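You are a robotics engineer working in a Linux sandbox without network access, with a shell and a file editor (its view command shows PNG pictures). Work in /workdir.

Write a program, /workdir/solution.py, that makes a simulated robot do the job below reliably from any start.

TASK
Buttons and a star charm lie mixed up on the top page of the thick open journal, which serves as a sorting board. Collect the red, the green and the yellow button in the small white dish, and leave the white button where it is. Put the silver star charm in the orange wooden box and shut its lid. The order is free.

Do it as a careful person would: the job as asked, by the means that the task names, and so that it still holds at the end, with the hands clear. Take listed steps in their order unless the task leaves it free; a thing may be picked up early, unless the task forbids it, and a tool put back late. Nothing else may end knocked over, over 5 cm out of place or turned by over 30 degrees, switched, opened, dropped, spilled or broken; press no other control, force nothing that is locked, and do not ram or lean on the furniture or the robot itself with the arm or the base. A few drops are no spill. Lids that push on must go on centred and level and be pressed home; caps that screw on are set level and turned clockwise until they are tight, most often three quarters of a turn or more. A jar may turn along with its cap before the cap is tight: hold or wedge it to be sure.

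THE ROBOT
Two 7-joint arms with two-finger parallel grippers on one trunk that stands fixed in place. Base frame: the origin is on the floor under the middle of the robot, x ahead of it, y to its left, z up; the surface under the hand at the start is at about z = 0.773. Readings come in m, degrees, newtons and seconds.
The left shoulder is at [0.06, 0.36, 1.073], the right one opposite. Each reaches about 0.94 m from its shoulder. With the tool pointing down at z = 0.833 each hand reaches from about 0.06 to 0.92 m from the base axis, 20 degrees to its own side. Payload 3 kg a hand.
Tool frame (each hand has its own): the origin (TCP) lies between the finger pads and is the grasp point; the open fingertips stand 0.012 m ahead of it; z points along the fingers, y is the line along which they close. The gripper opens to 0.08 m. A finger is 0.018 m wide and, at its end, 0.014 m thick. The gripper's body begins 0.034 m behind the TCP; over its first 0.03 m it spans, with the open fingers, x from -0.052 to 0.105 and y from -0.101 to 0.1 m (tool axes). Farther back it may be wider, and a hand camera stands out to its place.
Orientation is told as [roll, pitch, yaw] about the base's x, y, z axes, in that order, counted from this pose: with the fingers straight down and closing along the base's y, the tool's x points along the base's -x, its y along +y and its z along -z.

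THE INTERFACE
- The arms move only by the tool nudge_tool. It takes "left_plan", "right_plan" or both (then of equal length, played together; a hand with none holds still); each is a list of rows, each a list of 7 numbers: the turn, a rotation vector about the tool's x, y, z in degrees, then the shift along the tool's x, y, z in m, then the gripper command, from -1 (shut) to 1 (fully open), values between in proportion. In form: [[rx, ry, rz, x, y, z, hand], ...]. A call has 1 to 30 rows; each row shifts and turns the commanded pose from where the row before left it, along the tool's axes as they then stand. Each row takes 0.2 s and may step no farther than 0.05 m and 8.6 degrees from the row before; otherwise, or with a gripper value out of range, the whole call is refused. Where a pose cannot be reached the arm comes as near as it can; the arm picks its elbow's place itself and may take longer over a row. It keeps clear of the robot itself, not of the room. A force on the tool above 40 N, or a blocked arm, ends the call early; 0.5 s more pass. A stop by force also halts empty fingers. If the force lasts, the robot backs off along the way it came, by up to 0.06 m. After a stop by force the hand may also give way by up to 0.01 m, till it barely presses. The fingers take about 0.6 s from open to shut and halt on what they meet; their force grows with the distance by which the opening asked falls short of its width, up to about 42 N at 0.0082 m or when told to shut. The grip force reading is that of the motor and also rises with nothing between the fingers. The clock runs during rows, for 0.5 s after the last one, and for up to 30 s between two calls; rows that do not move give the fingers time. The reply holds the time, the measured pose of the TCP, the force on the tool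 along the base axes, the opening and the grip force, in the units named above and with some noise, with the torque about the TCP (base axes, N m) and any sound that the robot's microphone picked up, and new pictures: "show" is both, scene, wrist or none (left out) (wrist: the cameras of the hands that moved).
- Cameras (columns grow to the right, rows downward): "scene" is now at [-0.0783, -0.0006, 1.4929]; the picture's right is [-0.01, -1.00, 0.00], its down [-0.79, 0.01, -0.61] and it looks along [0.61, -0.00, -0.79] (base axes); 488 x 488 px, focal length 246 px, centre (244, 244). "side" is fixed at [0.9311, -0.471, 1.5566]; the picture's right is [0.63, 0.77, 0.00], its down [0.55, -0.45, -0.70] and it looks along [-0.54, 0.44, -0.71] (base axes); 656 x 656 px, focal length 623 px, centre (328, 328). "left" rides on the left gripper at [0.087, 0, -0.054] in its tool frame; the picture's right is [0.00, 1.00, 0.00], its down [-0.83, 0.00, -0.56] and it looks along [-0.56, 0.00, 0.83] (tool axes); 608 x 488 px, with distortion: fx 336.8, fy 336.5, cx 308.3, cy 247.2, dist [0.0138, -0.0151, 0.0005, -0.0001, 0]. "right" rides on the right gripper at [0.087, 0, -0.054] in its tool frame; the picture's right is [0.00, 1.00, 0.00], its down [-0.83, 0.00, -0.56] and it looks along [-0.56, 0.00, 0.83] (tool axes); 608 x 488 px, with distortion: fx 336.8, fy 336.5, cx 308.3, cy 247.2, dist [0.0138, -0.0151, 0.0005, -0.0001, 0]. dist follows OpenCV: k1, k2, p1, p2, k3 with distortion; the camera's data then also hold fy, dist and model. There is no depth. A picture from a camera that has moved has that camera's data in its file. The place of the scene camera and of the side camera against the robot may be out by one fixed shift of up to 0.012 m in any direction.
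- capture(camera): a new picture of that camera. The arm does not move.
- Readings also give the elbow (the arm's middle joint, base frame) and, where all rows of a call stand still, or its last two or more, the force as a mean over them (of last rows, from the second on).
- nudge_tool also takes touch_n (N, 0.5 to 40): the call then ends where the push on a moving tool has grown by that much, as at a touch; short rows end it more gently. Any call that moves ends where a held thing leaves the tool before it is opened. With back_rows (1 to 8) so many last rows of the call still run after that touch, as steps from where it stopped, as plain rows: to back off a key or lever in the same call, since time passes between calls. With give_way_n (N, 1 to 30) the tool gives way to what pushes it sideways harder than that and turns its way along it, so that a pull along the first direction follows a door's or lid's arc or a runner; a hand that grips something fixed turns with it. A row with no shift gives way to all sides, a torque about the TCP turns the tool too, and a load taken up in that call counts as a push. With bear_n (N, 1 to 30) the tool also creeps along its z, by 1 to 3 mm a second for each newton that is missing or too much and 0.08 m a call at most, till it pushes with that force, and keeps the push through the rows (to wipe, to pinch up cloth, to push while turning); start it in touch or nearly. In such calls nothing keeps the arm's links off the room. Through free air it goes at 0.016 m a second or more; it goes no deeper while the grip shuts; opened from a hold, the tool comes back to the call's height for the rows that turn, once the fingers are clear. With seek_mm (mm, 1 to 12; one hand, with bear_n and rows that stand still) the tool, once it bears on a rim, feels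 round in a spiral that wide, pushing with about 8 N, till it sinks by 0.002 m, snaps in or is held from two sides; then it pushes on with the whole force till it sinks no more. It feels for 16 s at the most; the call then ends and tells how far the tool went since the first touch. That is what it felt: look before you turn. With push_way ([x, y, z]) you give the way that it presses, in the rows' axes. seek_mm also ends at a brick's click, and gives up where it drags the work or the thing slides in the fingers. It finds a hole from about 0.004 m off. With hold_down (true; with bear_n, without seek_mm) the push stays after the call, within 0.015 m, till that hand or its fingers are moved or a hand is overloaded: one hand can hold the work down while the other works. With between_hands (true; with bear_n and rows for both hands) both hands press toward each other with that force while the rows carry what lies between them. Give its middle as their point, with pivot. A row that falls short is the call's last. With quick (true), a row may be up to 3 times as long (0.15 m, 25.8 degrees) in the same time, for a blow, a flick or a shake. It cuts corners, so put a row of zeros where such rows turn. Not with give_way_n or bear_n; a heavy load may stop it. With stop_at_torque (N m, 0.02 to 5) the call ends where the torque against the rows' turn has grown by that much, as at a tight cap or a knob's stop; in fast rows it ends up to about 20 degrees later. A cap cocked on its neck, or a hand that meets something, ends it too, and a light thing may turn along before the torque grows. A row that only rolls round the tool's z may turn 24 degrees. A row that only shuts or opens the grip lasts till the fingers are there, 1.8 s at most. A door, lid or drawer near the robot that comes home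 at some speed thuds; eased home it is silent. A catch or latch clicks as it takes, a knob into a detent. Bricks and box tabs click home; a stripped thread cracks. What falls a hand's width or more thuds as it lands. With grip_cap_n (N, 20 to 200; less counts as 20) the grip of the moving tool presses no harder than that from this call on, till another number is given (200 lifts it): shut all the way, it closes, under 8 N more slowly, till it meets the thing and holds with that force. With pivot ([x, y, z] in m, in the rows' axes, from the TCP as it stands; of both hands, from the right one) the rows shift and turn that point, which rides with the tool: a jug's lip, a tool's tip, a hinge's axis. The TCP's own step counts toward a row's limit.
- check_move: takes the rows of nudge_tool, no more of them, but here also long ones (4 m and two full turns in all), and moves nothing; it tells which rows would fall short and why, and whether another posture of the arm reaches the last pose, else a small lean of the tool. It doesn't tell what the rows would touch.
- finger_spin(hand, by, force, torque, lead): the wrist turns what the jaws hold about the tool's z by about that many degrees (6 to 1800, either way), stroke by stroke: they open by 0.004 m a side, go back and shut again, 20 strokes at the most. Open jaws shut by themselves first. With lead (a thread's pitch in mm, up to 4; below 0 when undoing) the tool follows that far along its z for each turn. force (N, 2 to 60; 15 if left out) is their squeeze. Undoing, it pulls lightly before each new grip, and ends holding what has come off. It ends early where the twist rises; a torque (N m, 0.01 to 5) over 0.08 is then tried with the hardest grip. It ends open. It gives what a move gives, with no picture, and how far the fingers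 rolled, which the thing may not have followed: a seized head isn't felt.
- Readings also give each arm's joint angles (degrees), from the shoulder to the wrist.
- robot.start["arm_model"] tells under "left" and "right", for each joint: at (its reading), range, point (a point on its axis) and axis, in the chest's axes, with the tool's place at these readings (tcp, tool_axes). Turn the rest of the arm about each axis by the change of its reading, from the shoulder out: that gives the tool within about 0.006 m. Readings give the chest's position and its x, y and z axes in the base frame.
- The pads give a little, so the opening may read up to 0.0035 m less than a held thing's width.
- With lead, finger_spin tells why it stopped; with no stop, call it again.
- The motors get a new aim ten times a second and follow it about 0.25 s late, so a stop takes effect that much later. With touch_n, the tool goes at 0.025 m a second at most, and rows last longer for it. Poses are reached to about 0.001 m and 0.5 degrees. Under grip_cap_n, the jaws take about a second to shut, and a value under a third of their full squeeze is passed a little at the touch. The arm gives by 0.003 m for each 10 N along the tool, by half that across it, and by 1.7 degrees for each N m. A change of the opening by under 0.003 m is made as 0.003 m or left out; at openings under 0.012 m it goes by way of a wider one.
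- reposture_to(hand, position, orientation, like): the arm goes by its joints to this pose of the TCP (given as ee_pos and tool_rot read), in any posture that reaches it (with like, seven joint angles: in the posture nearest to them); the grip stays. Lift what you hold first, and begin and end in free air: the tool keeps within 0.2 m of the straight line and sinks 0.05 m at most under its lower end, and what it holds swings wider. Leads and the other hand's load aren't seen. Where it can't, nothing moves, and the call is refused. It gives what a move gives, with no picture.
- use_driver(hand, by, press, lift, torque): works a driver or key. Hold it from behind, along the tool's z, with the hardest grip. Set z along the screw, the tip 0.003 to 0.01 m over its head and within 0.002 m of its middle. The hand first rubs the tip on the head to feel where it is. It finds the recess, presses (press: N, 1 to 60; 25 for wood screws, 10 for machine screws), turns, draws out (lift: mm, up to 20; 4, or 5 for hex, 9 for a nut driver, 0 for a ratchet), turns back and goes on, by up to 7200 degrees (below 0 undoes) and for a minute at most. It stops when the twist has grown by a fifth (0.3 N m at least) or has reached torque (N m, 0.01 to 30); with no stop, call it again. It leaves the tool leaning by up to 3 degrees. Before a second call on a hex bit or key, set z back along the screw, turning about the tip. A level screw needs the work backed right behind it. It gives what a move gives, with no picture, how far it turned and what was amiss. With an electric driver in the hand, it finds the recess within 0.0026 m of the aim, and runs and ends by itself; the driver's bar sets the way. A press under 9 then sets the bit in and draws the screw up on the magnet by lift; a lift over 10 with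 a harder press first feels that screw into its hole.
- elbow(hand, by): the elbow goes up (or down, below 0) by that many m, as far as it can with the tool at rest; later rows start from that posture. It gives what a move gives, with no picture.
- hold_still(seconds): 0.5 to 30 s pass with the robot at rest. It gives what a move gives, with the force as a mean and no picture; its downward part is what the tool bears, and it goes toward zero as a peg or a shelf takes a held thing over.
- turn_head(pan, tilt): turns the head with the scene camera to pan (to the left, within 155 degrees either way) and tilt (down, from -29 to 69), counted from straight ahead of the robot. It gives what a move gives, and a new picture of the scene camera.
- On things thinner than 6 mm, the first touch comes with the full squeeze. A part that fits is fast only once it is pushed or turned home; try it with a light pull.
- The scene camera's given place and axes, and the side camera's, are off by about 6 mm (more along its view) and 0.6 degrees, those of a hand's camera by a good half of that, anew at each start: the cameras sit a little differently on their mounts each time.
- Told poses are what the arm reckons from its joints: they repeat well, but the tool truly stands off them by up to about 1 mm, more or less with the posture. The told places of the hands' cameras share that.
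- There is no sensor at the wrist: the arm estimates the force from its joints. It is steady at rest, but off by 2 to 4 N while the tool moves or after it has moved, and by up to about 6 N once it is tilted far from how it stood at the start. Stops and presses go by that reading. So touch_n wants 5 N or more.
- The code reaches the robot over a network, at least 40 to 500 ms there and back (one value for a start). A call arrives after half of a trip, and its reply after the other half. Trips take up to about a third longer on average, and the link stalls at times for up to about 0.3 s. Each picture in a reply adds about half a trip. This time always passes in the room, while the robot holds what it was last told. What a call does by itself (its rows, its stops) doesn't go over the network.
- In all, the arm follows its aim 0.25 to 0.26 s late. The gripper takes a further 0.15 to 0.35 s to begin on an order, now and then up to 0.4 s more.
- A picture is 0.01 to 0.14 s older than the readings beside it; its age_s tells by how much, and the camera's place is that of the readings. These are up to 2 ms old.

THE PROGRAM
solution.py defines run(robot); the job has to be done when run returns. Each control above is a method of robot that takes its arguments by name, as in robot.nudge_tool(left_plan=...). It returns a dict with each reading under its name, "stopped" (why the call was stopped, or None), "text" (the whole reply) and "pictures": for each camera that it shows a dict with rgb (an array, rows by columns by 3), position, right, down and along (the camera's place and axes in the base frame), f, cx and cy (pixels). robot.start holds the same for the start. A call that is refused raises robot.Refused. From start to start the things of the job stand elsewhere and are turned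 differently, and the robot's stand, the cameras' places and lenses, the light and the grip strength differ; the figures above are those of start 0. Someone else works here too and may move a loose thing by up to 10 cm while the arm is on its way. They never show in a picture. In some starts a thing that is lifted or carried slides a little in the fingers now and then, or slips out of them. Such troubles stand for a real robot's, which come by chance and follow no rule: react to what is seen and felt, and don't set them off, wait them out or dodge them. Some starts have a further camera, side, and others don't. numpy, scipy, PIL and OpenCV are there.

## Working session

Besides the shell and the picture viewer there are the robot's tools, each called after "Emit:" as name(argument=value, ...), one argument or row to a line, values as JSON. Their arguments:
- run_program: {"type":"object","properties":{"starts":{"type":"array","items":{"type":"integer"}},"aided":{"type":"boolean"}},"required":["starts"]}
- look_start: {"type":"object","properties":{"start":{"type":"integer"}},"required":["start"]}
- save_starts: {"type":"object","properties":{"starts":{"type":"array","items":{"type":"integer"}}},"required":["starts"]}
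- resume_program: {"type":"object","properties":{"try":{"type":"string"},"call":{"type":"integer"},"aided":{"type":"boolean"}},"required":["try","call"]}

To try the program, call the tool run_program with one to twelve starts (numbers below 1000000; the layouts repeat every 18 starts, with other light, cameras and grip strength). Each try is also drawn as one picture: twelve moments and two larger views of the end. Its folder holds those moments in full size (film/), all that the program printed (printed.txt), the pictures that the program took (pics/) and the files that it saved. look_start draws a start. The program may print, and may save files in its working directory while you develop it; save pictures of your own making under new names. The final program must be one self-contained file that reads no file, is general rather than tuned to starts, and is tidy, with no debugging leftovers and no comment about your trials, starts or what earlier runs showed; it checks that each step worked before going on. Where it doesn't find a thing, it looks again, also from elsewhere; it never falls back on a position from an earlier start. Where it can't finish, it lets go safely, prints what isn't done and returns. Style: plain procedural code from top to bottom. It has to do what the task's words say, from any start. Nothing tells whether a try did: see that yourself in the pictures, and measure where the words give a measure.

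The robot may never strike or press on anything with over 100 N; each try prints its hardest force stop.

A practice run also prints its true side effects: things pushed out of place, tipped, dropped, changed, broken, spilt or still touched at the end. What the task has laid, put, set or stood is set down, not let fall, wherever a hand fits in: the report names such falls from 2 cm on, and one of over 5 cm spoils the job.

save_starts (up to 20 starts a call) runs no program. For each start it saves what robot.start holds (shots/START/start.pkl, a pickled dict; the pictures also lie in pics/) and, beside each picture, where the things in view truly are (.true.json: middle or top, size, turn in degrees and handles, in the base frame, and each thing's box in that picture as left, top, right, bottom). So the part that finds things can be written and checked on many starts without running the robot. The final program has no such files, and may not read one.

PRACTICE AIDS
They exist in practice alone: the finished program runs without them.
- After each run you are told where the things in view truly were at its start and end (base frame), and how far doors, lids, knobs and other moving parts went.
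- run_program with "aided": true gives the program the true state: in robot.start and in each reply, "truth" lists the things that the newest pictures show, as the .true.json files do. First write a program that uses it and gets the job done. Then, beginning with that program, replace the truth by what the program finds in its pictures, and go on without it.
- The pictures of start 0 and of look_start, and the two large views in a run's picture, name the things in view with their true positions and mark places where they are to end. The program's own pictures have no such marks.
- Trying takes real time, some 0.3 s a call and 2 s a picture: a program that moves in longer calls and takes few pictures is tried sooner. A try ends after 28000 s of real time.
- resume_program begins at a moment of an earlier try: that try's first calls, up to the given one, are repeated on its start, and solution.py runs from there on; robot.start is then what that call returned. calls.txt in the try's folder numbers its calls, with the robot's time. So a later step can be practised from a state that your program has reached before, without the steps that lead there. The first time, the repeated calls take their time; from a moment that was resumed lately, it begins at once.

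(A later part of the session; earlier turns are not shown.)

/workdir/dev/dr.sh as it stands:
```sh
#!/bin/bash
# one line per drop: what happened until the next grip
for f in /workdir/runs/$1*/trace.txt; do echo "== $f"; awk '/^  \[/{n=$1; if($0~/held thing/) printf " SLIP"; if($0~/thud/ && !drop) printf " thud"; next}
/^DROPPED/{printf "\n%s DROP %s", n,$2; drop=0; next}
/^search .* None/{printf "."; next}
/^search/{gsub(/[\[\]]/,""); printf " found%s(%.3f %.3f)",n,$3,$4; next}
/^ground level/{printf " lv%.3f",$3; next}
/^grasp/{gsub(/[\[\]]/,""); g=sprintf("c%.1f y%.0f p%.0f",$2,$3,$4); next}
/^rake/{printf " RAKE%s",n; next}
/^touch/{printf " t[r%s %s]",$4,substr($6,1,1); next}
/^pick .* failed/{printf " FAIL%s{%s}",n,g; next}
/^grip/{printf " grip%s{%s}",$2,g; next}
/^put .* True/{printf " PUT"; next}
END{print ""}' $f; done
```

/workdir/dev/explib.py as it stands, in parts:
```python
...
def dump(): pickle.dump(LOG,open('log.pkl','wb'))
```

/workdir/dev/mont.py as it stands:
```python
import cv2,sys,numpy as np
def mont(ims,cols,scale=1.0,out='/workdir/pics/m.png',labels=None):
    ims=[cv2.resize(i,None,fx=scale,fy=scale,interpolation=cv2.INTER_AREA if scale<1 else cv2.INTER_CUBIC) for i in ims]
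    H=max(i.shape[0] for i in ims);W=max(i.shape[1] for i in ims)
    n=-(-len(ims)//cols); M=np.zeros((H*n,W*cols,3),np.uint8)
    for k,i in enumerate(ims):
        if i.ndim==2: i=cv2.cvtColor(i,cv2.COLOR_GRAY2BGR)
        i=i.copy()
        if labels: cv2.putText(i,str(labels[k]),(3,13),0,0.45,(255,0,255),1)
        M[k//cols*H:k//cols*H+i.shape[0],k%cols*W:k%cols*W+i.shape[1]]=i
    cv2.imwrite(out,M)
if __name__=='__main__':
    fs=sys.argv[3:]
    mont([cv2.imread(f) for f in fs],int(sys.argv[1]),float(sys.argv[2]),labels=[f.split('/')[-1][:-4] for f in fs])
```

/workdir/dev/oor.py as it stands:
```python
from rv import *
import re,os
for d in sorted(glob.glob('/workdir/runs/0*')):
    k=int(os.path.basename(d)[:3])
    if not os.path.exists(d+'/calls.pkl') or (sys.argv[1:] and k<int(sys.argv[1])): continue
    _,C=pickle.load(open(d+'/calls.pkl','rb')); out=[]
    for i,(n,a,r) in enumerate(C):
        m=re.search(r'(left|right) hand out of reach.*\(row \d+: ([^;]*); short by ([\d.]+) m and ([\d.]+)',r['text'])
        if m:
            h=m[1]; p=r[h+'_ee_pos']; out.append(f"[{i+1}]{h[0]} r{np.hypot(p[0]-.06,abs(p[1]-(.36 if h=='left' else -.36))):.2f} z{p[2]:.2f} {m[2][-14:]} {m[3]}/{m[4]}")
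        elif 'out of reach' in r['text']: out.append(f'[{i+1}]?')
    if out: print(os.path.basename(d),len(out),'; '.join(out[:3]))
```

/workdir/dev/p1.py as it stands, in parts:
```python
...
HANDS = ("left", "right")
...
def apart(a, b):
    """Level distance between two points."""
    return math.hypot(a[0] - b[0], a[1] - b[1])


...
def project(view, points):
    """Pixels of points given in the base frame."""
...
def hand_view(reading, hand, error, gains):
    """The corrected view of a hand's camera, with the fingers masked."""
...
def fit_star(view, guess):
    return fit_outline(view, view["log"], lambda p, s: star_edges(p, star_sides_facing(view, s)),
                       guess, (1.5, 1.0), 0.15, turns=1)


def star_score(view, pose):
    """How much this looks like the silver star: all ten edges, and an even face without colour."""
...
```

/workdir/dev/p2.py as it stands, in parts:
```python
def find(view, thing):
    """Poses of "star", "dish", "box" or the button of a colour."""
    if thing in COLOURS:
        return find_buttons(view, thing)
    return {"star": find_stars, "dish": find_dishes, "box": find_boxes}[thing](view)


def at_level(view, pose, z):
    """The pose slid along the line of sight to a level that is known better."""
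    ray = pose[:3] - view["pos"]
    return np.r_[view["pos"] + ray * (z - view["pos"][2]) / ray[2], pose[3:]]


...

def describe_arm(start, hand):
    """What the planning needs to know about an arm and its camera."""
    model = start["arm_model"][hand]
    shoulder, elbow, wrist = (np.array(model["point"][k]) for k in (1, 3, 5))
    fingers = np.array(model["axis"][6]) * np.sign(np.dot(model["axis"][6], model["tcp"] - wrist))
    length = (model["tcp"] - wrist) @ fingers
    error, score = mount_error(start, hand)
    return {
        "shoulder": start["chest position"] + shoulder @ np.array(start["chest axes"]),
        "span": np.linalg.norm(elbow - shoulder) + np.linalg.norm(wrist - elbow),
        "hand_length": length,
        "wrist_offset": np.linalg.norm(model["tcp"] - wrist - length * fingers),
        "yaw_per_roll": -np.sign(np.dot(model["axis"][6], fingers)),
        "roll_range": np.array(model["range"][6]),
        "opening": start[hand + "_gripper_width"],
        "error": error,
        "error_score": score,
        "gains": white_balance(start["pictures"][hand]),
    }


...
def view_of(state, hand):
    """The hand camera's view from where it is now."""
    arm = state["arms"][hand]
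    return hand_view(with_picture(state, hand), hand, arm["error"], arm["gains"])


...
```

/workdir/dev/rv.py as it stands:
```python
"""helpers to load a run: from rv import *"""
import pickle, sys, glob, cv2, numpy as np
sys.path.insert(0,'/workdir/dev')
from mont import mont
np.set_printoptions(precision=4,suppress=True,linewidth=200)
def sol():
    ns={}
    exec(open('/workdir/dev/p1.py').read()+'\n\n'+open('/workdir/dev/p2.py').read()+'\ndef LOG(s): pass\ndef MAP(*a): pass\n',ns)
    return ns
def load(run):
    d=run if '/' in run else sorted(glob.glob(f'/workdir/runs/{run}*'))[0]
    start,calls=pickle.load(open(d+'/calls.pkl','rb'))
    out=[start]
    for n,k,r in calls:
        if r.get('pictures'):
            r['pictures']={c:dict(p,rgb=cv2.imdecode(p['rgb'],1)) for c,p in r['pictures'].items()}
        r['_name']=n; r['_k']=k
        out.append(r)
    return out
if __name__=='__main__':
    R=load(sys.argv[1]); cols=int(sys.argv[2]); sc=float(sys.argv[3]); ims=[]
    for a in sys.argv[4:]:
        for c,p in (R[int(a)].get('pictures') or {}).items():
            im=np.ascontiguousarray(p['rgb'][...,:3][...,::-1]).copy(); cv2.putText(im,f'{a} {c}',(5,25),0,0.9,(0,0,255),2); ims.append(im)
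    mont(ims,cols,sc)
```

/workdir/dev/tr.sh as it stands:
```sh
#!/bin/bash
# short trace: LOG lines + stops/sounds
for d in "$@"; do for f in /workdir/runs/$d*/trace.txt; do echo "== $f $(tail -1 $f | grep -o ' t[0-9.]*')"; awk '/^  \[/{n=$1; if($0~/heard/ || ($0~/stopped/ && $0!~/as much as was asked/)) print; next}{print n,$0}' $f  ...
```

```bash
cd /workdir; dev/dr.sh 028 | cut -c1-1100; cd dev; python3 oor.py 28
```

```text
== /workdir/runs/028_start72001/trace.txt
 found[5](0.617 -0.015) t[r-1.1 F] grip0.0204{c0.8 y-108 p0} SLIP thud found[13](0.478 0.046) lv0.757 t[r4.2 T] t[r3.7 F] t[r2.0 F] FAIL[28]{c6.8 y-171 p30} found[30](0.481 0.047) lv0.757 RAKE[33] FAIL[38]{c4.9 y9 p3} found[40](0.455 0.049) lv0.758 t[r1.4 T] grip0.0204{c1.5 y9 p0} PUT thud found[62](0.615 -0.073) t[r-0.7 T] grip0.02{c0.5 y-105 p0} PUT found[75](0.672 -0.057) FAIL[77]{c0.8 y-102 p0} found[79](0.672 -0.056) lv0.822 t[r0.0 T] grip0.0202{c1.4 y-69 p0} PUT found[97](0.731 -0.042) t[r0.5 T] grip0.0202{c1.1 y63 p0} PUT
== /workdir/runs/028_start72008/trace.txt
 found[5](0.622 -0.019) t[r-0.3 T] grip0.0202{c1.1 y-36 p0} PUT thud found[24](0.616 -0.077) t[r0.4 T] grip0.0202{c0.8 y65 p0} PUT found[37](0.673 -0.060) t[r0.7 T] grip0.0205{c0.4 y75 p0} PUT found[51](0.732 -0.045) t[r0.8 T] grip0.0205{c1.0 y144 p0} PUT
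== /workdir/runs/028_start72009/trace.txt
 found[5](0.721 -0.016) t[r-0.8 T] grip0.0202{c0.5 y72 p0} PUT found[22](0.438 0.277) thud found[29](0.718 -0.075) t[r1.3 T] grip0.0202{c0.8 y63 p0} PUT found[42](0.777 -0.058) t[r1.7 T] t[r-0.2 T] grip0.0214{c0.4 y80 p0} PUT found[59](0.835 -0.043) t[r0.4 T] grip0.02{c2.7 y31 p-15} PUT
== /workdir/runs/028_start72011/trace.txt
 found[5](0.620 -0.016) t[r-0.6 F] grip0.0203{c0.8 y-108 p0} SLIP found[13](0.549 0.094) lv0.809 t[r-5.2 F] t[r-1.1 F] grip0.0{c1.2 y34 p0} FAIL[25]{c1.2 y34 p0} thud.... found[33](0.536 0.135) lv0.773 RAKE[36] thud FAIL[41]{c8.5 y-69 p-18} found[43](0.516 0.157) lv0.775 RAKE[48] FAIL[53]{c8.5 y-104 p-3} found[55](0.492 0.164) lv0.775 t[r-1.9 T] t[r-0.2 T] grip0.0203{c3.0 y-214 p6} PUT thud found[88](0.617 -0.075) t[r1.7 T] grip0.0203{c0.9 y-34 p0} PUT found[111](0.675 -0.059) FAIL[115]{c0.7 y-97 p0} found[120](0.675 -0.060) lv0.824 t[r-1.2 T] grip0.0203{c1.0 y-72 p0} PUT found[139](0.730 -0.043) t[r0.2 T] grip0.0203{c0.7 y-36 p0} PUT
== /workdir/runs/028_start72012/trace.txt
 found[5](0.622 -0.060) t[r-0.2 T] grip0.0205{c0.6 y-36 p0} PUT thud found[23](0.617 -0.123) t[r0.3 T] grip0.0205{c0.8 y59 p0} PUT found[36](0.675 -0.107) t[r0.3 T] grip0.0202{c0.2 y81 p0} PUT found[50](0.732 -0.091) t[r0.1 T] grip0.0205{c1.0 y142 p0} PUT
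== /workdir/runs/028_start72014/trace.txt
 found[4](0.721 -0.058) t[r-0.2 T] grip0.0198{c0.8 y-36 p0} PUT found[19](0.414 -0.115) thud found[24](0.716 -0.126) t[r0.7 T] grip0.0202{c0.7 y63 p0} PUT found[37](0.773 -0.109) t[r0.9 T] grip0.02{c0.3 y81 p0} PUT found[51](0.832 -0.094) t[r0.6 T] grip0.02{c2.4 y151 p12} PUT
== /workdir/runs/028_start72015/trace.txt
 found[5](0.620 -0.013) t[r-1.0 F] grip0.0204{c1.2 y-108 p0} SLIP found[13](0.546 0.080) lv0.811 t[r-3.0 F] t[r0.5 F] grip0.0{c1.6 y10 p0} FAIL[24]{c1.6 y10 p0} found[28](0.527 0.120) lv0.780 t[r-1.7 F] t[r0.5 F] grip0.0{c3.2 y-63 p-3} FAIL[40]{c3.2 y-63 p-3} found[42](0.545 0.125) lv0.778 FAIL[50]{c2.7 y-25 p-6} found[52](0.546 0.126) lv0.776 RAKE[55] FAIL[60]{c3.4 y-61 p-12} found[64](0.546 0.133) lv0.776 t[r-2.5 F] t[r1.0 F] t[r-0.2 F] grip0.0{c5.0 y-61 p-15} FAIL[80]{c5.0 y-61 p-15} found[82](0.540 0.132) lv0.774 t[r-0.5 F] grip0.0201{c3.6 y-24 p-15} SLIP thud.... found[111](0.479 0.441) lv0.762 t[r-1.5 T] t[r0.4 T] grip0.0204{c2.8 y9 p-18} PUT found[135](0.391 0.257) thud found[140](0.616 -0.032) thud FAIL[144]{c0.5 y-164 p0} found[146](0.622 -0.038) lv0.823 t[r0.1 T] grip0.0204{c0.7 y51 p0} PUT found[162](0.677 -0.022) t[r1.5 T] grip0.0204{c0.8 y32 p0} PUT found[178](0.735 -0.022) t[r0.6 T] grip0.0201{c0.8 y9 p0} PUT
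== /workdir/runs/028_start72017/trace.txt
 found[4](0.669 0.041) t[r-0.0 T] grip0.0205{c0.8 y-36 p0} PUT thud found[22](0.668 -0.024) t[r1.2 T] grip0.0203{c0.3 y-109 p0} PUT found[35](0.726 -0.007) t[r1.2 T] grip0.0205{c0.6 y-93 p0} PUT found[48](0.783 0.008) t[r1.6 T] grip0.0205{c1.7 y-26 p-6} PUT
```

```bash
cd /workdir; sed -n '/\[11\]/,/\[42\]/p' runs/028_start72015/trace.txt | cut -c1-150 | grep -v -E '^(spot|map)'; cd dev; python3 rv.py 028_start72015 3 0.75 13 19 22 26 28 140
```

```text
  [11] nudge left n6 t35.6 [0.6209, -0.0103, 0.8597] [-0.2, -0.1, -108.1] w0.0204   
grip 0.0204
  [12] nudge left n14 t37.7 [0.5159, 0.1121, 0.8947] [0.0, 0.4, -145.9] w0.0 PIC  stopped in row 7 (left hand): the held thing left the tool; the comm
put star False at [0.5159 0.1121 0.8947]
  [13] nudge left n5 t39.6 [0.5158, 0.1123, 0.98] [-0.1, 0.0, -145.9] w0.036 PIC  
search star [ 0.5463  0.0795  0.8107 22.6977]
  [14] nudge left n17 t46.9 [0.5973, 0.0254, 0.9796] [-0.1, 11.9, -47.1] w0.036 PIC  
  [15] nudge left n4 t48.6 [0.5479, 0.0359, 0.9804] [-0.1, 11.9, -47.1] w0.036 PIC  
  [16] nudge left n4 t50.2 [0.5908, 0.0746, 0.9795] [0.1, 12.1, -46.8] w0.036 PIC  
ground level 0.8106 n 4 True [0.5463 0.0798 0.8106] [np.float64(0.8112), np.float64(0.8096), np.float64(0.812), np.float64(0.8107)]
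grasp [1.582  6.3717 0.    ] 0.000
  [17] nudge left n11 t59.4 [0.5464, 0.0805, 0.8985] [-0.1, 0.2, 6.3] w0.036 PIC  
grasp [1.5889 9.5431 0.    ] 0.000
  [18] nudge left n12 t64.6 [0.5455, 0.0798, 0.8522] [0.0, -0.2, 9.5] w0.036 PIC  
  [19] nudge left n4 t67.5 [0.5451, 0.0799, 0.8323] [0.0, -0.2, 9.0] w0.036   
  [20] nudge left n13 t70.1 [0.545, 0.0798, 0.8196] [-0.1, 0.3, 9.0] w0.036 PIC  stopped in row 10 (left hand): the force on the tool changed by as mu
touch star rise -3.0 seen False off 2.9 -0.2 yaw 9 pitch 0 pose [ 0.5479  0.08    0.8076 26.9775]
  [21] nudge left n4 t71.9 [0.5445, 0.08, 0.8266] [-0.1, 0.3, 9.0] w0.036   
  [22] nudge left n1 t72.8 [0.5485, 0.0798, 0.8297] [0.3, -0.1, 9.0] w0.036   
  [23] nudge left n14 t75.3 [0.5482, 0.0795, 0.8201] [-0.1, -0.2, 8.9] w0.036 PIC  stopped in row 9 (left hand): the force on the tool changed by as m
touch star rise 0.5 seen False off -0.7 0.5 yaw 9 pitch 0 pose [ 0.5475  0.0799  0.8081 26.9775]
  [24] nudge left n1 t76.8 [0.5479, 0.0803, 0.8191] [0.0, -0.2, 8.9] w0.0   
grip 0.0
pick star failed
  [25] nudge left n6 t78.7 [0.5481, 0.0796, 0.8499] [-0.1, -0.3, 8.9] w0.036   
  [26] nudge left n6 t80.7 [0.5471, 0.08, 0.9798] [-0.1, 0.1, 9.0] w0.036 PIC  
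  [27] nudge left n16 t86.9 [0.7318, -0.0112, 0.8912] [-0.1, 0.2, -91.0] w0.036 PIC  
  [28] nudge left n16 t92.6 [0.538, 0.1222, 0.9794] [-0.1, -0.2, 168.9] w0.036 PIC  
search star [ 0.5272  0.1197  0.76   25.1258]
  [29] nudge left n23 t100.8 [0.5749, 0.0634, 0.9802] [0.0, 11.9, -50.2] w0.036 PIC  
  [30] nudge left n4 t102.4 [0.5264, 0.0768, 0.9805] [0.0, 11.8, -50.2] w0.036 PIC  
  [31] nudge left n4 t104.1 [0.571, 0.1129, 0.9794] [0.0, 11.9, -50.3] w0.036 PIC  
ground level 0.7803 n 4 True [0.5349 0.1195 0.7803] [np.float64(0.7626), np.float64(0.7638), np.float64(0.7885), np.float64(0.76)]
grasp [  2.4326 -63.6373  -3.    ] 0.028
grasp [  2.4326 -63.6373  -3.    ] 0.028
  [32] nudge left n4 t112.7 [0.5328, 0.1237, 0.8899] [0.0, -2.7, -64.2] w0.036   
  [33] nudge left n7 t114.9 [0.5345, 0.1214, 0.8682] [-0.2, -3.0, -63.6] w0.036 PIC  
grasp [  3.2026 -62.7502  -3.    ] 0.037
  [34] nudge left n12 t119.6 [0.5343, 0.1214, 0.823] [0.2, -3.2, -62.6] w0.036 PIC  
  [35] nudge left n5 t122.4 [0.5357, 0.1202, 0.8026] [-0.3, -3.0, -62.0] w0.036   
  [36] nudge left n13 t124.7 [0.5358, 0.1197, 0.7911] [-0.3, -3.0, -62.0] w0.036 PIC  stopped in row 8 (left hand): the force on the tool changed by a
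touch star rise -1.7 seen False off 1.4 0.0 yaw -62 pitch -3 pose [ 0.5358  0.1196  0.7786 27.8371]
  [37] nudge left n4 t126.5 [0.5359, 0.1198, 0.799] [-0.3, -3.0, -62.0] w0.036   
  [38] nudge left n1 t127.4 [0.5359, 0.119, 0.8011] [0.4, -2.8, -62.0] w0.036   
  [39] nudge left n14 t129.8 [0.5357, 0.118, 0.7916] [0.4, -2.8, -62.1] w0.036 PIC  stopped in row 8 (left hand): the force on the tool changed by as 
touch star rise 0.5 seen False off -0.6 0.9 yaw -62 pitch -3 pose [ 0.5356  0.1201  0.7791 27.8371]
  [40] nudge left n1 t131.4 [0.5363, 0.1184, 0.7938] [0.3, -3.4, -62.1] w0.0   
grip 0.0
pick star failed
  [41] nudge left n6 t133.3 [0.5349, 0.1206, 0.821] [0.0, -3.0, -62.4] w0.036   
  [42] nudge left n6 t135.3 [0.5345, 0.1208, 0.9799] [0.3, -0.2, -62.2] w0.036 PIC  
```

View /workdir/dev/pics/m.png

```text
The path /workdir/dev/pics/m.png does not exist. Please provide a valid path.
```

```bash
cd /workdir/dev; cat rv.py; ls /workdir/pics 2>/dev/null | head -5
```

```text
"""helpers to load a run: from rv import *"""
import pickle, sys, glob, cv2, numpy as np
sys.path.insert(0,'/workdir/dev')
from mont import mont
np.set_printoptions(precision=4,suppress=True,linewidth=200)
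def sol():
    ns={}
    exec(open('/workdir/dev/p1.py').read()+'\n\n'+open('/workdir/dev/p2.py').read()+'\ndef LOG(s): pass\ndef MAP(*a): pass\n',ns)
    return ns
def load(run):
    d=run if '/' in run else sorted(glob.glob(f'/workdir/runs/{run}*'))[0]
    start,calls=pickle.load(open(d+'/calls.pkl','rb'))
    out=[start]
    for n,k,r in calls:
        if r.get('pictures'):
            r['pictures']={c:dict(p,rgb=cv2.imdecode(p['rgb'],1)) for c,p in r['pictures'].items()}
        r['_name']=n; r['_k']=k
        out.append(r)
    return out
if __name__=='__main__':
    R=load(sys.argv[1]); cols=int(sys.argv[2]); sc=float(sys.argv[3]); ims=[]
    for a in sys.argv[4:]:
        for c,p in (R[int(a)].get('pictures') or {}).items():
            im=np.ascontiguousarray(p['rgb'][...,:3][...,::-1]).copy(); cv2.putText(im,f'{a} {c}',(5,25),0,0.9,(0,0,255),2); ims.append(im)
    mont(ims,cols,sc)
m.png
m1.png
```

```bash
cd /workdir/dev; python3 rv.py 028_start72015 3 0.75 13 18 20 26 27 140
```

```text
(no output)
```

View /workdir/pics/m.png

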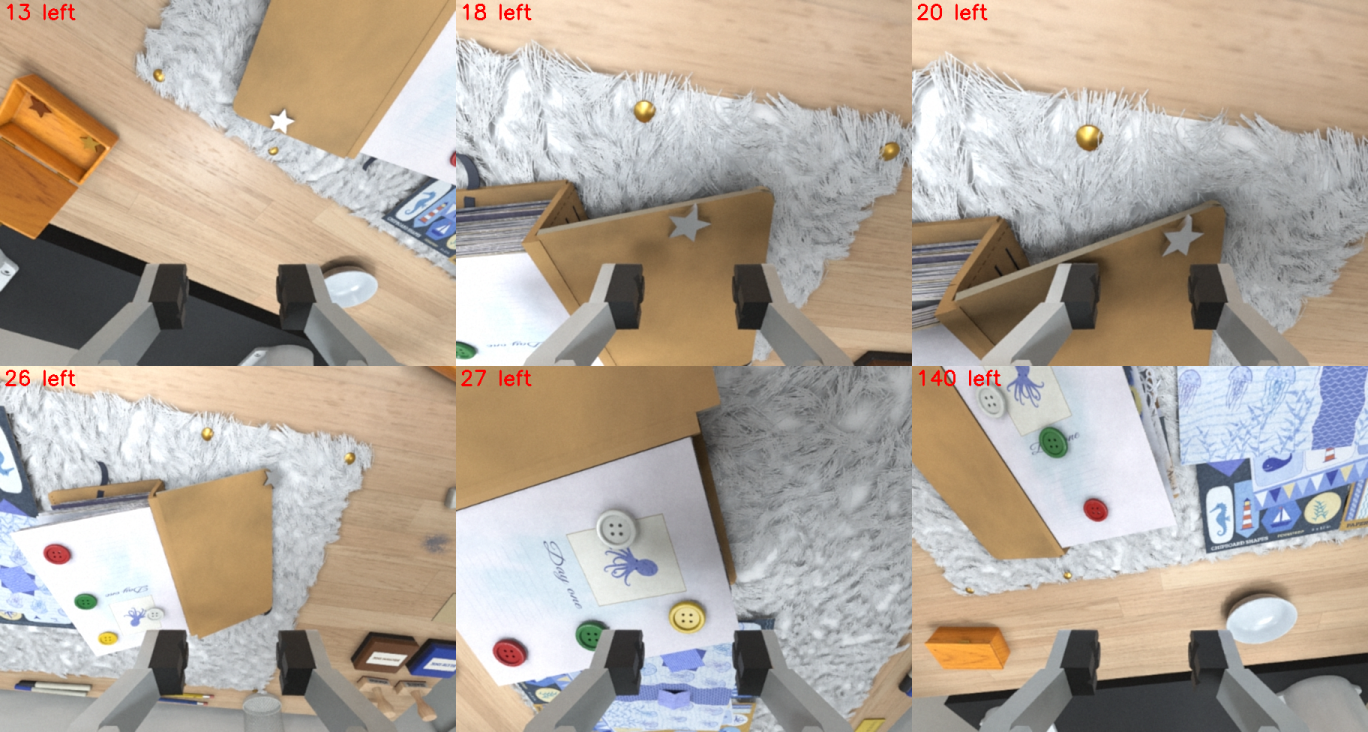

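```bash
cd /workdir; ls runs/028_start72015 runs/028_start72015/film | head -40; W=140 dev/tr.sh 028_start72011 | sed -n '/\[108\]/,/\[121\]/p' | grep -v '^spot' | cut -c1-170;  sed -n '/\[74\]/,/\[79\]/p' runs/028_start72001/trace.txt | cut -c1-170
```

```text
runs/028_start72015:
calls.pkl
calls.txt
film
film.png
maps.pkl
pics
printed.txt
solution.py
trace.txt

runs/028_start72015/film:
00_0s.png
01_27s.png
02_59s.png
03_81s.png
04_113s.png
05_141s.png
06_200s.png
07_251s.png
08_313s.png
09_401s.png
10_499s.png
11_603s.png
  [74] nudge left n4 t245.1 [0.3474, -0.0236, 0.8764] [-0.3, -0.1, -102.2] w0.036 PIC  
spot dish [array([ 0.347 , -0.0244,  0.7587])] []
inside {'red'}
  [75] nudge left n11 t248.4 [0.6703, -0.0599, 0.9807] [0.0, -0.1, -102.5] w0.036 PIC  
spot green [array([ 0.6717, -0.0567,  0.8273])] []
search green [ 0.6717 -0.0567  0.8273]
map -
grasp [  0.1207 -93.5      0.    ] 0.000
  [76] nudge left n4 t250.5 [0.6722, -0.057, 0.9142] [0.2, 0.5, -93.1] w0.036 PIC  
spot green [array([ 0.6721, -0.0582,  0.8227])] []
grasp [   0.7628 -102.1009    0.    ] 0.000
  [77] nudge left n4 t252.6 [0.6722, -0.0575, 0.8647] [-0.1, -0.1, -102.3] w0.036 PIC  
spot green [] []
pick green failed
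  [78] nudge left n6 t254.7 [0.6723, -0.0574, 0.8949] [-0.1, -0.1, -102.2] w0.036   
  [79] nudge left n5 t256.6 [0.672, -0.0582, 0.9804] [-0.1, -0.2, -102.3] w0.036 PIC  
```

```bash
cd /workdir/dev; grep -n -E '^(spot green|pick green|  \[11[2-6]\])' ../runs/028_start72011/trace.txt | cut -c1-130 | head -12; python3 - <<'E'
from rv import *
A=load('028_start72001'); B=load('028_start72011'); ims=[]
def im(r): return np.ascontiguousarray(list(r['pictures'].values())[0]['rgb'][...,::-1])
ims=[im(A[77]),im(B[115]) if B[115].get('pictures') else im(B[114])]
for r in ('028_start72015','028_start72011'):
    for f in ('00_0s','11_*'):
        ims.append(cv2.resize(cv2.imread(glob.glob(f'/workdir/runs/{r}/film/{f}.png')[0]),(608,488)))
mont(ims,3,0.75)
E
grep -n "def find_buttons" -A48 p1.py
```

```text
209:spot green [array([ 0.6754, -0.0594,  0.8217])] []
211:  [112] nudge left n6 t411.2 [0.5143, 0.0509, 1.0735] [0.1, -0.2, -34.4] w0.0362   
212:  [113] repos right n0 t415.4 [0.3699, -0.4793, 1.0736] [0.1, 0.1, -0.1] w0.08   
215:  [114] nudge left n10 t418.8 [0.6754, -0.0595, 0.9089] [-0.2, -0.2, -88.4] w0.0362 PIC  
216:spot green [array([ 0.6749, -0.06  ,  0.8213])] []
218:  [115] nudge left n4 t421.1 [0.6749, -0.0598, 0.8637] [0.2, -0.1, -97.3] w0.0362 PIC  
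219:spot green [] []
220:pick green failed
221:  [116] nudge left n6 t423.6 [0.6749, -0.0594, 0.8933] [0.2, -0.1, -97.3] w0.0362   
226:spot green [array([ 0.675 , -0.0596,  0.8218])] []
231:spot green [array([ 0.6748, -0.0593,  0.8217])] []
232:spot green [array([ 0.6762, -0.0594,  0.8198])] []
352:def find_buttons(view, colour):
353-    mask = (colour_mask(view["hsv"], colour) & (view["free"] > 0)).astype(np.uint8)
354-    mask = cv2.morphologyEx(mask, cv2.MORPH_CLOSE, np.ones((3, 3), np.uint8))
355-    found = []
356-    for blob in cv2.findContours(mask, cv2.RETR_EXTERNAL, cv2.CHAIN_APPROX_NONE)[0]:
357-        if len(blob) < 14:
358-            continue
359-        rim = on_level(view, cv2.convexHull(blob), TABLE_Z)
360-        middle, radius = cv2.minEnclosingCircle((rim[:, :2] * 1000).astype(np.float32))
361-        radius /= 1000
362-        area = cv2.contourArea(rim[:, :2].astype(np.float32))
363-        if not 0.7 < radius / BUTTON_RADIUS < 3.5 or area < 1.2 * radius ** 2:
364-            continue
365-        ray = np.r_[np.array(middle) / 1000, TABLE_Z] - view["pos"]
366-        guess = view["pos"] + ray * (BUTTON_RADIUS / radius) - UP * BUTTON_HEIGHT / 2
367-        slack = 0.25 * np.linalg.norm(ray)
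368-        if not lies_low(guess, slack):
369-            continue
370-        gaps = (2.5, 1.2) if len(blob) > 80 else (1.2, 1.0)
371-        pose, score, share = fit_outline(view, view["tint"], lambda p, _: button_edges(view, p), guess, gaps, 0.1)
372-        middle = pose + UP * BUTTON_HEIGHT / 2
373-        inside, around = project(view, disc(middle, 0.0095)), project(view, circle_edges(middle, 0.0155)[:, 0])
374-        filled = sample(mask, np.round(inside[is_free(view, inside)])).sum() / max(is_free(view, inside).sum(), 1)
375-        spilt = sample(mask, np.round(around)).mean()
376-        # At a flat angle, the ends of other things of that colour look much like buttons.
377-        roundness = outline_match(view, button_edges(view, pose)).mean() / max(share, 0.5)
378-        is_round = roundness > (0.45 if apart(pose, view["pos"]) < view["pos"][2] - pose[2] else 0.78)
379-        if DEBUG is not None: DEBUG.append((pose, score, filled, spilt, share, roundness))
380-        if is_round and share > 0.5 and score > 0.12 and filled > 0.2 and spilt < 0.15 and lies_low(pose, slack / 2):
381-            found.append((score + filled, pose))
382-    return [pose for _, pose in sorted(found, key=lambda item: -item[0])]
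383-
384-
385-def star_edges(pose, eye=None):
386-    """A star's upper edges, and the lower edges of those of its sides that face the eye."""
387-    radii = np.where(np.arange(11) % 2, STAR_NOTCH, STAR_RADIUS)
388-    points = heading(pose[3] + 36.0 * np.arange(11)) * radii[:, None]
389-    at = points[:-1, None] + (points[1:] - points[:-1])[:, None] * np.linspace(0.12, 0.88, 6)[:, None]
390-    edges = np.stack([at, at + 0.01 * (points[1:] - points[:-1])[:, None]], 2) + pose[:3]
391-    upper = edges.reshape(-1, 2, 3) + UP * STAR_HEIGHT
392-    return upper if eye is None else np.r_[upper, edges[eye].reshape(-1, 2, 3)]
393-
394-
395-def star_sides_facing(view, pose):
396-    sides = star_edges(pose)[::6]
397-    outward = np.cross(sides[:, 1] - sides[:, 0], UP)
398-    toward = view["pos"] - pose[:3]
399-    return outward @ toward > 0.25 * np.linalg.norm(outward, axis=1) * np.linalg.norm(toward)
400-
```

View /workdir/pics/m.png

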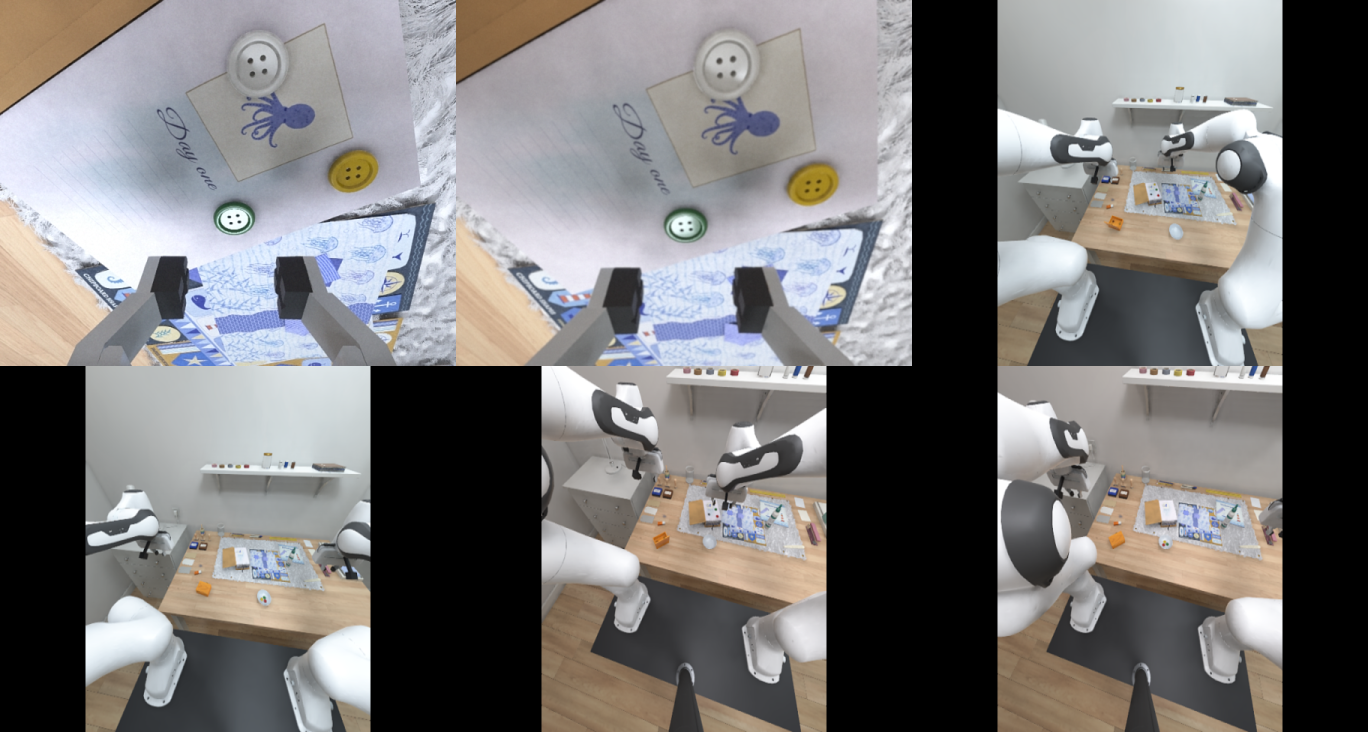

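```bash
cd /workdir/dev; cat > wb.py <<'E'
from rv import *
N=sol(); ims=[]
for spec in sys.argv[1:]:
    run,c=spec.split('@'); R=load(run); r=R[int(c)]; h=list(r['pictures'])[0]
    arm=N['describe_arm'](R[0],h); v=N['hand_view'](r,h,arm['error'],arm['gains'])
    g=np.mgrid[-150:151,-150:151]*.001; c0=np.array([.66,.02,.825])
    pts=c0+np.stack([-g[0],-g[1],0*g[0]],-1)
    im=cv2.remap(np.ascontiguousarray(r['pictures'][h]['rgb'][...,::-1]),N['project'](v,pts).astype(np.float32),None,1)
    cv2.drawMarker(im,(int(150-(.010-.02)*1000),int(150-(.697-.66)*1000)),(0,0,255),0,12,1); cv2.putText(im,spec[-9:],(5,20),0,.6,(0,0,255),2); ims.append(im)
mont(ims,4,1.1)
E
python3 wb.py 028_start72015@5 028_start72015@146 028_start72015@178 028_start72011@139
```

```text
(no output)
```

View /workdir/pics/m.png

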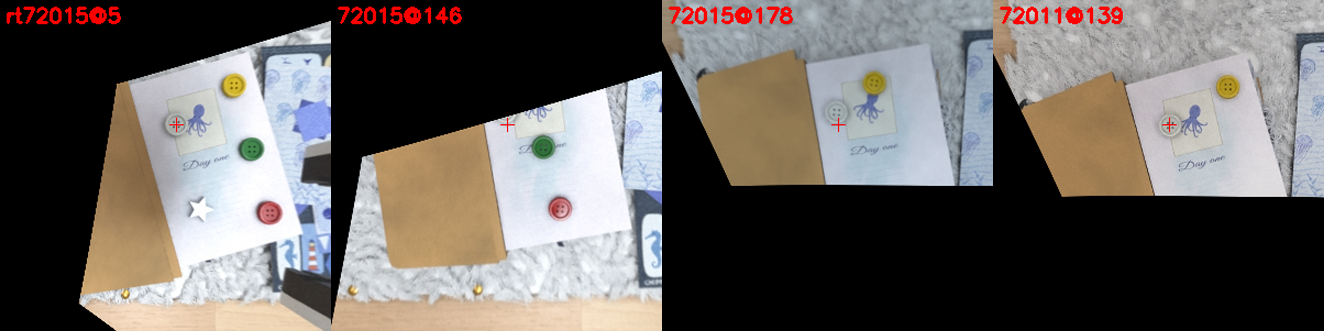

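```bash
cd /workdir/dev; sed -n '110,235p;330,351p;400,475p' p1.py
```

```text
def project(view, points):
    """Pixels of points given in the base frame."""
    c = (points - view["pos"]) @ view["axes"].T
    depth = np.maximum(c[..., 2], 1e-3)
    x, y = np.clip(c[..., 0] / depth, -4, 4), np.clip(c[..., 1] / depth, -4, 4)
    k1, k2, p1, p2, k3 = view["dist"]
    r2 = np.minimum(x * x + y * y, 2.0)
    grow = 1 + r2 * (k1 + r2 * (k2 + r2 * k3))
    bent = np.stack([x * grow + 2 * p1 * x * y + p2 * (r2 + 2 * x * x),
                     y * grow + 2 * p2 * x * y + p1 * (r2 + 2 * y * y)], -1)
    return bent * view["lens"].diagonal()[:2] + view["lens"][:2, 2]


def on_level(view, pixels, z):
    """Where the rays through these pixels meet the level z."""
    flat = cv2.undistortPoints(np.array(pixels, float).reshape(-1, 1, 2), view["lens"], view["dist"])[:, 0]
    rays = np.c_[flat, np.ones(len(flat))] @ view["axes"]
    return view["pos"] + rays * ((z - view["pos"][2]) / np.minimum(rays[:, 2:], -1e-3))


def sample(image, pixels):
    at = [pixels[..., 1], pixels[..., 0]]
    if image.ndim == 2:
        return map_coordinates(image, at, order=1, mode="nearest")
    return np.stack([map_coordinates(image[..., k], at, order=1, mode="nearest") for k in range(3)], -1)


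def is_free(view, pixels):
    """Which pixels lie in the picture and are not covered by the fingers."""
    return map_coordinates(view["free"], [pixels[..., 1], pixels[..., 0]], order=0) > 0


def colour_mask(hsv, colour, strictness=1.0):
    low, high, saturation = COLOURS[colour]
    hue = hsv[..., 0]
    return (hue > low) & (hue < high) & (hsv[..., 1] > saturation * strictness) & (hsv[..., 2] > 0.1)


def fill_hull(mask, pixels, value=1):
    hull = cv2.convexHull(np.round(pixels * 16).astype(np.int32))
    cv2.fillConvexPoly(mask, hull, value, shift=4)


def corners(xs, ys, zs):
    return np.array([[x, y, z] for x in xs for y in ys for z in zs], float)


def disc(centre, radius):
    """Points spread evenly over a level disc."""
    k = np.arange(80) + 0.5
    return centre + heading(k * 137.5) * (radius * np.sqrt(k / 80))[:, None]


# ---------------------------------------------------------------- fitting outlines

def edge_points(start, end, count):
    """Points along a straight edge, each with a neighbour that gives the edge's direction."""
    at = start + (end - start) * ((np.arange(count) + 0.5) / count)[:, None]
    return np.stack([at, at + (end - start) * 0.01], 1)


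def across(view, edges):
    """Pixels of edge points, and the unit normals there."""
    pixels = project(view, edges)
    along = pixels[:, 1] - pixels[:, 0]
    along /= np.linalg.norm(along, axis=1, keepdims=True) + 1e-12
    return pixels[:, 0], np.stack([-along[:, 1], along[:, 0]], 1)


def edge_score(view, image, edges, gap, contrast):
    """How clearly the image steps across the edges (0 to 1); in a one-channel image it has to fall."""
    pixels, normals = across(view, edges)
    sides = sample(image, np.stack([pixels - gap * normals, pixels + gap * normals]))
    step = sides[0] - sides[1]
    if step.ndim == 2:
        step = np.linalg.norm(step, axis=1)
    return float(np.mean(step / (np.abs(step) + contrast)))


def climb(score, guess, steps):
    """The nearest maximum of score, searched in about the given steps."""
    n = len(guess)
    result = minimize(lambda u: -score(guess + u * steps), np.zeros(n), method="Nelder-Mead",
                      options={"initial_simplex": np.r_[np.zeros((1, n)), np.eye(n)],
                               "xatol": 0.02, "fatol": 1e-4, "maxfev": 300})
    return guess + result.x * steps, -result.fun


def fit_outline(view, image, outline, guess, gaps, contrast, turns=0):
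    """Lay outline(pose, seen_as) on the image's edges, coarse to fine. A pose is x, y, z and some angles.

    Gives the pose, its score and the share of the outline that is in sight.
    """
    pose, score, share = np.array(guess, float), 0.0, 0.0
    for gap in gaps:
        start = pose.copy()
        seen = is_free(view, project(view, outline(start, start)[:, 0]))
        share = float(seen.mean())
        if share < 0.3:
            return pose, 0.0, share
        smooth = cv2.GaussianBlur(image, (0, 0), 0.7 * gap)
        ray = start[:3] - view["pos"]
        pixel = np.linalg.norm(ray) / view["lens"][0, 0]
        # The third step runs along the line of sight, so that it changes only the apparent size.
        ways = np.eye(3 + turns)
        ways[2, :3] = ray / np.linalg.norm(ray)
        steps = np.array([pixel, pixel, 4 * pixel] + [1.5] * turns) * gap
        shift, score = climb(
            lambda u: edge_score(view, smooth, outline(start + u @ ways, start)[seen], gap, contrast),
            np.zeros(3 + turns), steps)
        pose = start + shift @ ways
    return pose, score, share


def outline_match(view, edges):
    """For each edge point, how well the picture's edge runs along it: about 0 by chance, 1 at best."""
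    pixels, normals = across(view, edges)
    smooth = cv2.GaussianBlur(view["log"], (0, 0), 0.9)
    over, along = (((sample(smooth, pixels + way) - sample(smooth, pixels - way)) ** 2).sum(1)
                   for way in (normals, normals[:, ::-1] * [1, -1]))
    return (over - along) / (over + along + 0.03 ** 2) * is_free(view, pixels)


def circle_edges(centre, radius, count=60):
    angles = np.arange(count) * 360.0 / count
    return centre + radius * np.stack([heading(angles), heading(angles + 0.5)], 1)
# ---------------------------------------------------------------- finding things
# Each finder gives a list of poses, best first. A pose begins with the middle of the thing's underside.

def lies_low(pose, slack):
    return in_work_area(pose) and TABLE_Z - slack < pose[2] < TABLE_Z + PILE_HEIGHT + slack


def on_table(view, pose):
    slack = 0.08 * np.linalg.norm(pose[:3] - view["pos"])
    return -slack < pose[2] - TABLE_Z < slack + 0.015


def button_edges(view, pose):
    """A button's silhouette: its upper rim on the far side, its lower rim on the near side."""
    pixel = np.linalg.norm(pose[:3] - view["pos"]) / view["lens"][0, 0]
    edges = circle_edges(pose[:3], BUTTON_RADIUS - pixel, 40)     # the colour fades a pixel short of the rim
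    away = (pose[:3] - view["pos"]) * [1, 1, 0]
    far = (edges - pose[:3]) @ away / (BUTTON_RADIUS * np.linalg.norm(away) + 1e-9)
    edges[..., 2] += BUTTON_HEIGHT * (0.5 + 0.3 * np.tanh(4 * far))
    return edges




def fit_star(view, guess):
    return fit_outline(view, view["log"], lambda p, s: star_edges(p, star_sides_facing(view, s)),
                       guess, (1.5, 1.0), 0.15, turns=1)


def star_score(view, pose):
    """How much this looks like the silver star: all ten edges, and an even face without colour."""
    top = pose[:3] + UP * STAR_HEIGHT
    face = project(view, np.r_[disc(top, 0.0045), top + 0.007 * heading(pose[3] + 72.0 * np.arange(5)).repeat(8, 0)])
    colours = sample(view["hsv"], face)
    hue, saturation, _ = np.median(colours, 0)
    ground = sample(view["hsv"], project(view, circle_edges(top, 0.0135)[:, 0]))
    on_blue = np.mean((ground[:, 0] > 190) & (ground[:, 0] < 260) & (ground[:, 1] > 0.25)) > 0.6
    printed = on_blue and 20 < hue < 100 and saturation > 0.035     # a cream star on a blue sticker
    sides = np.sort(outline_match(view, star_edges(pose)).reshape(10, -1).mean(1))
    score = (sides.mean() + sides[:4].mean()) / 2 - 2 * np.std(np.log(colours[:, 2] + 0.1))
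    if DEBUG is not None: DEBUG.append((pose, score, saturation, printed))
    return 0.0 if printed or saturation > 0.27 else score


def glares(view, pose):
    """Whether a star is so bright that any metal would look like silver."""
    return np.median(sample(view["hsv"][..., 2], project(view, disc(pose[:3] + UP * STAR_HEIGHT, 0.0045)))) > 0.9


def star_candidates(view):
    """Score and pose of what might be the silver star. A pose's fourth number is the direction of one point."""
    cell, guesses = 0.0008, []
    for z in TABLE_Z + np.linspace(0.005, PILE_HEIGHT - 0.005, 4):
        if view["pos"][2] - z < 0.04:
            continue
        points, field = top_view(view, z, cell, min(0.3, 1.8 * (view["pos"][2] - z)))
        if min(points.shape[:2]) < 40:
            continue
        turns = np.arange(0.0, 72.0, 8.0)
        scores = np.array([match_outline(field, star_edges(np.array([0, 0, 0, turn])), cell) for turn in turns])
        for at in peaks(scores.max(0), 0.3, 5):
            best = scores[:, at[0], at[1]]
            guesses.append((best.max(), np.r_[points[at] - UP * STAR_HEIGHT, turns[best.argmax()]]))
    found, tried = [], []
    for _, guess in sorted(guesses, key=lambda item: -item[0]):
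        pixel = project(view, guess[:3])
        if len(tried) >= 8 or any(np.linalg.norm(pixel - other) < 8 for other in tried):
            continue
        tried.append(pixel)
        pose, _, share = fit_star(view, guess)
        if share > 0.6 and lies_low(pose, 0.03):
            found.append((star_score(view, pose), pose))
    return sorted(found, key=lambda item: -item[0])


def find_stars(view, least=STAR_SURE):
    if "stars" not in view:
        view["stars"] = star_candidates(view)
    return [pose for score, pose in view["stars"] if score > least]


def find_dishes(view):
    cell = 0.002
    points, field = top_view(view, TABLE_Z + DISH_HEIGHT, cell, 1.0)
    scores = match_outline(field, circle_edges(np.zeros(3), DISH_RADIUS, 160), cell)
    found = []
    for at in peaks(scores, 0.25, 6):
        pose, _, share = fit_outline(view, view["log"], lambda p, _: circle_edges(p + UP * DISH_HEIGHT, DISH_RADIUS),
                                     points[at] - UP * DISH_HEIGHT, (2.0, 1.0), 0.2)
        rim = pose + UP * DISH_HEIGHT
        wall = project(view, circle_edges(rim - UP * 0.003, 0.88 * DISH_RADIUS, 90)[:, 0])
        wall = wall[is_free(view, wall)]
        if share < 0.5 or len(wall) < 30 or not on_table(view, pose):
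            continue
        pale = np.mean(sample(view["hsv"][..., 1], wall) < 0.22)
        rough = np.abs(np.diff(sample(view["log"], wall).mean(1))).mean()
        score = (outline_match(view, circle_edges(rim, DISH_RADIUS)).mean() / share - 6 * rough) * math.sqrt(share)
        if DEBUG is not None: DEBUG.append((pose, score, pale, share))
```

```bash
cd /workdir/dev; cat > tilt.py <<'E'
from rv import *
import re,os
N=sol(); globals().update({k:v for k,v in N.items() if not k.startswith('__')})
def cases():
    for d in sorted(glob.glob('/workdir/runs/0*')):
        k=int(os.path.basename(d)[:3])
        if k<18 or not os.path.exists(d+'/trace.txt'): continue
        L=open(d+'/trace.txt').read().split('\n'); pics=[]; thing=None
        for i,l in enumerate(L):
            m=re.match(r'\s+\[(\d+)\].* PIC',l)
            if m: pics.append(int(m[1]))
            m=re.match(r'search (\w+) \[',l)
            if m: thing=m[1]; first=pics[-1] if pics else 0
            m=re.match(r'ground level ([\d.]+) n \d True \[([^\]]*)\]',l)
            if m:
                later=[]
                for l2 in L[i+1:]:
                    if re.match(r'(touch|pick|rake)',l2) or 'stopped' in l2: break
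                    m2=re.match(r'\s+\[(\d+)\].* PIC',l2)
                    if m2: later.append(int(m2[1]))
                yield d,thing,np.array(m[2].split(),float),[first]+pics[-3:]+later[:2]
if __name__=='__main__':
    out=[]; last=None
    for d,thing,p,cs in cases():
        if d!=last: R=load(d); last=d; arms={h:describe_arm(R[0],h) for h in HANDS}
        V=[]
        for c in cs:
            if not R[c].get('pictures'): continue
            h=[h for h in R[c]['pictures'] if h in HANDS][0]; v=hand_view(R[c],h,arms[h]['error'],arms[h]['gains'])
            ps=[q for q in find(v,thing) if apart(at_level(v,q,p[2]),p)<.01]
            if ps:
                v.pop('stars',None); V.append((c,ps[0],{k:(x.astype(np.float16) if k in('log','tint') else x) for k,x in v.items() if k!='hsv'}))
        out.append((os.path.basename(d),thing,p,V))
    pickle.dump(out,open('/tmp/tilt.pkl','wb')); print(len(out),[(o[0],o[1],o[2].round(3).tolist(),len(o[3])) for o in out if .79<o[2][2]<.819])
E
time python3 tilt.py
```

```text
Traceback (most recent call last):
  File "/workdir/dev/tilt.py", line 25, in <module>
    if d!=last: R=load(d); last=d; arms={h:describe_arm(R[0],h) for h in HANDS}
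                                           ~~~~~~~~~~~~^^^^^^^^
  File "<string>", line 676, in describe_arm
  File "<string>", line 294, in mount_error
KeyError: 'left'

real	0m0.550s
user	0m0.686s
sys	0m0.052s
```

```bash
cd /workdir/dev; python3 - <<'E'
s=open('tilt.py').read()
s=s.replace("""        if d!=last: R=load(d); last=d; arms={h:describe_arm(R[0],h) for h in HANDS}
""","""        if d!=last:
            R=load(d); last=d
            arms={h:describe_arm(R[0],h) for h in HANDS} if all(h in (R[0].get('pictures') or {}) for h in HANDS) else None
        if arms is None: continue
""").replace("k<18","k<11")
open('tilt.py','w').write(s)
E
time python3 tilt.py; ls -la /tmp/tilt.pkl
```

```text
-rw-r--r-- 1 agent agent 1778412989 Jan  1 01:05 /tmp/tilt.pklbash:  7439 Killed                     python3 tilt.py

real	7m20.585s
user	6m9.723s
sys	0m35.488s
```

```bash
cd /workdir/dev; rm /tmp/tilt.pkl; nproc; free -g | head -2; python3 - <<'E'
s=open('tilt.py').read()
s=s[:s.index("if __name__")]+'''
def work(job):
    d,items=job; R=load(d); out=[]
    if not all(h in (R[0].get('pictures') or {}) for h in HANDS): return out
    arms={h:describe_arm(R[0],h) for h in HANDS}
    for _,thing,p,cs in items:
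        V=[]
        for c in cs:
            if not R[c].get('pictures'): continue
            h=[h for h in R[c]['pictures'] if h in HANDS][0]; v=hand_view(R[c],h,arms[h]['error'],arms[h]['gains'])
            px=project(v,p); x0,y0=np.clip(px.astype(int)-70,0,[468,348])
            for k in ('log','tint','hsv','free'): v[k]=v[k][y0:y0+140,x0:x0+140].copy()
            v['lens']=v['lens']-[[0,0,x0],[0,0,y0],[0,0,0]]
            if thing=='star':
                f=max((fit_star(v,np.r_[p,t])[0] for t in range(0,72,18)),key=lambda q:star_score(v,q)); ps=[f] if star_score(v,f)>.3 else []
            else: ps=find(v,thing)
            ps=[q for q in ps if apart(at_level(v,q,p[2]),p)<.01]
            if ps: V.append((c,ps[0],v))
        out.append((os.path.basename(d),thing,p,V))
    return out
if __name__=='__main__':
    import multiprocessing as mp, itertools
    jobs=[(d,list(g)) for d,g in itertools.groupby(cases(),key=lambda c:c[0])]
    with mp.Pool(2,maxtasksperchild=1) as P: out=sum(P.map(work,jobs,1),[])
    pickle.dump(out,open('/tmp/tilt.pkl','wb')); print(len(out),[(o[0],o[1],o[2].round(3).tolist(),len(o[3])) for o in out if .79<o[2][2]<.819])
'''
open('tilt.py','w').write(s)
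E
time OMP_NUM_THREADS=1 python3 tilt.py; ls -la /tmp/tilt.pkl
```

```text
2
               total        used        free      shared  buff/cache   available
Mem:               3           0           3           0           0           3
88 [('024_start18010', 'red', [0.615, -0.124, 0.819], 6), ('028_start72011', 'star', [0.549, 0.089, 0.809], 6), ('028_start72015', 'star', [0.546, 0.08, 0.811], 6)]
-rw-r--r-- 1 agent agent 354218230 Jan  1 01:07 /tmp/tilt.pkl
real	0m50.402s
user	1m27.438s
sys	0m2.947s
```

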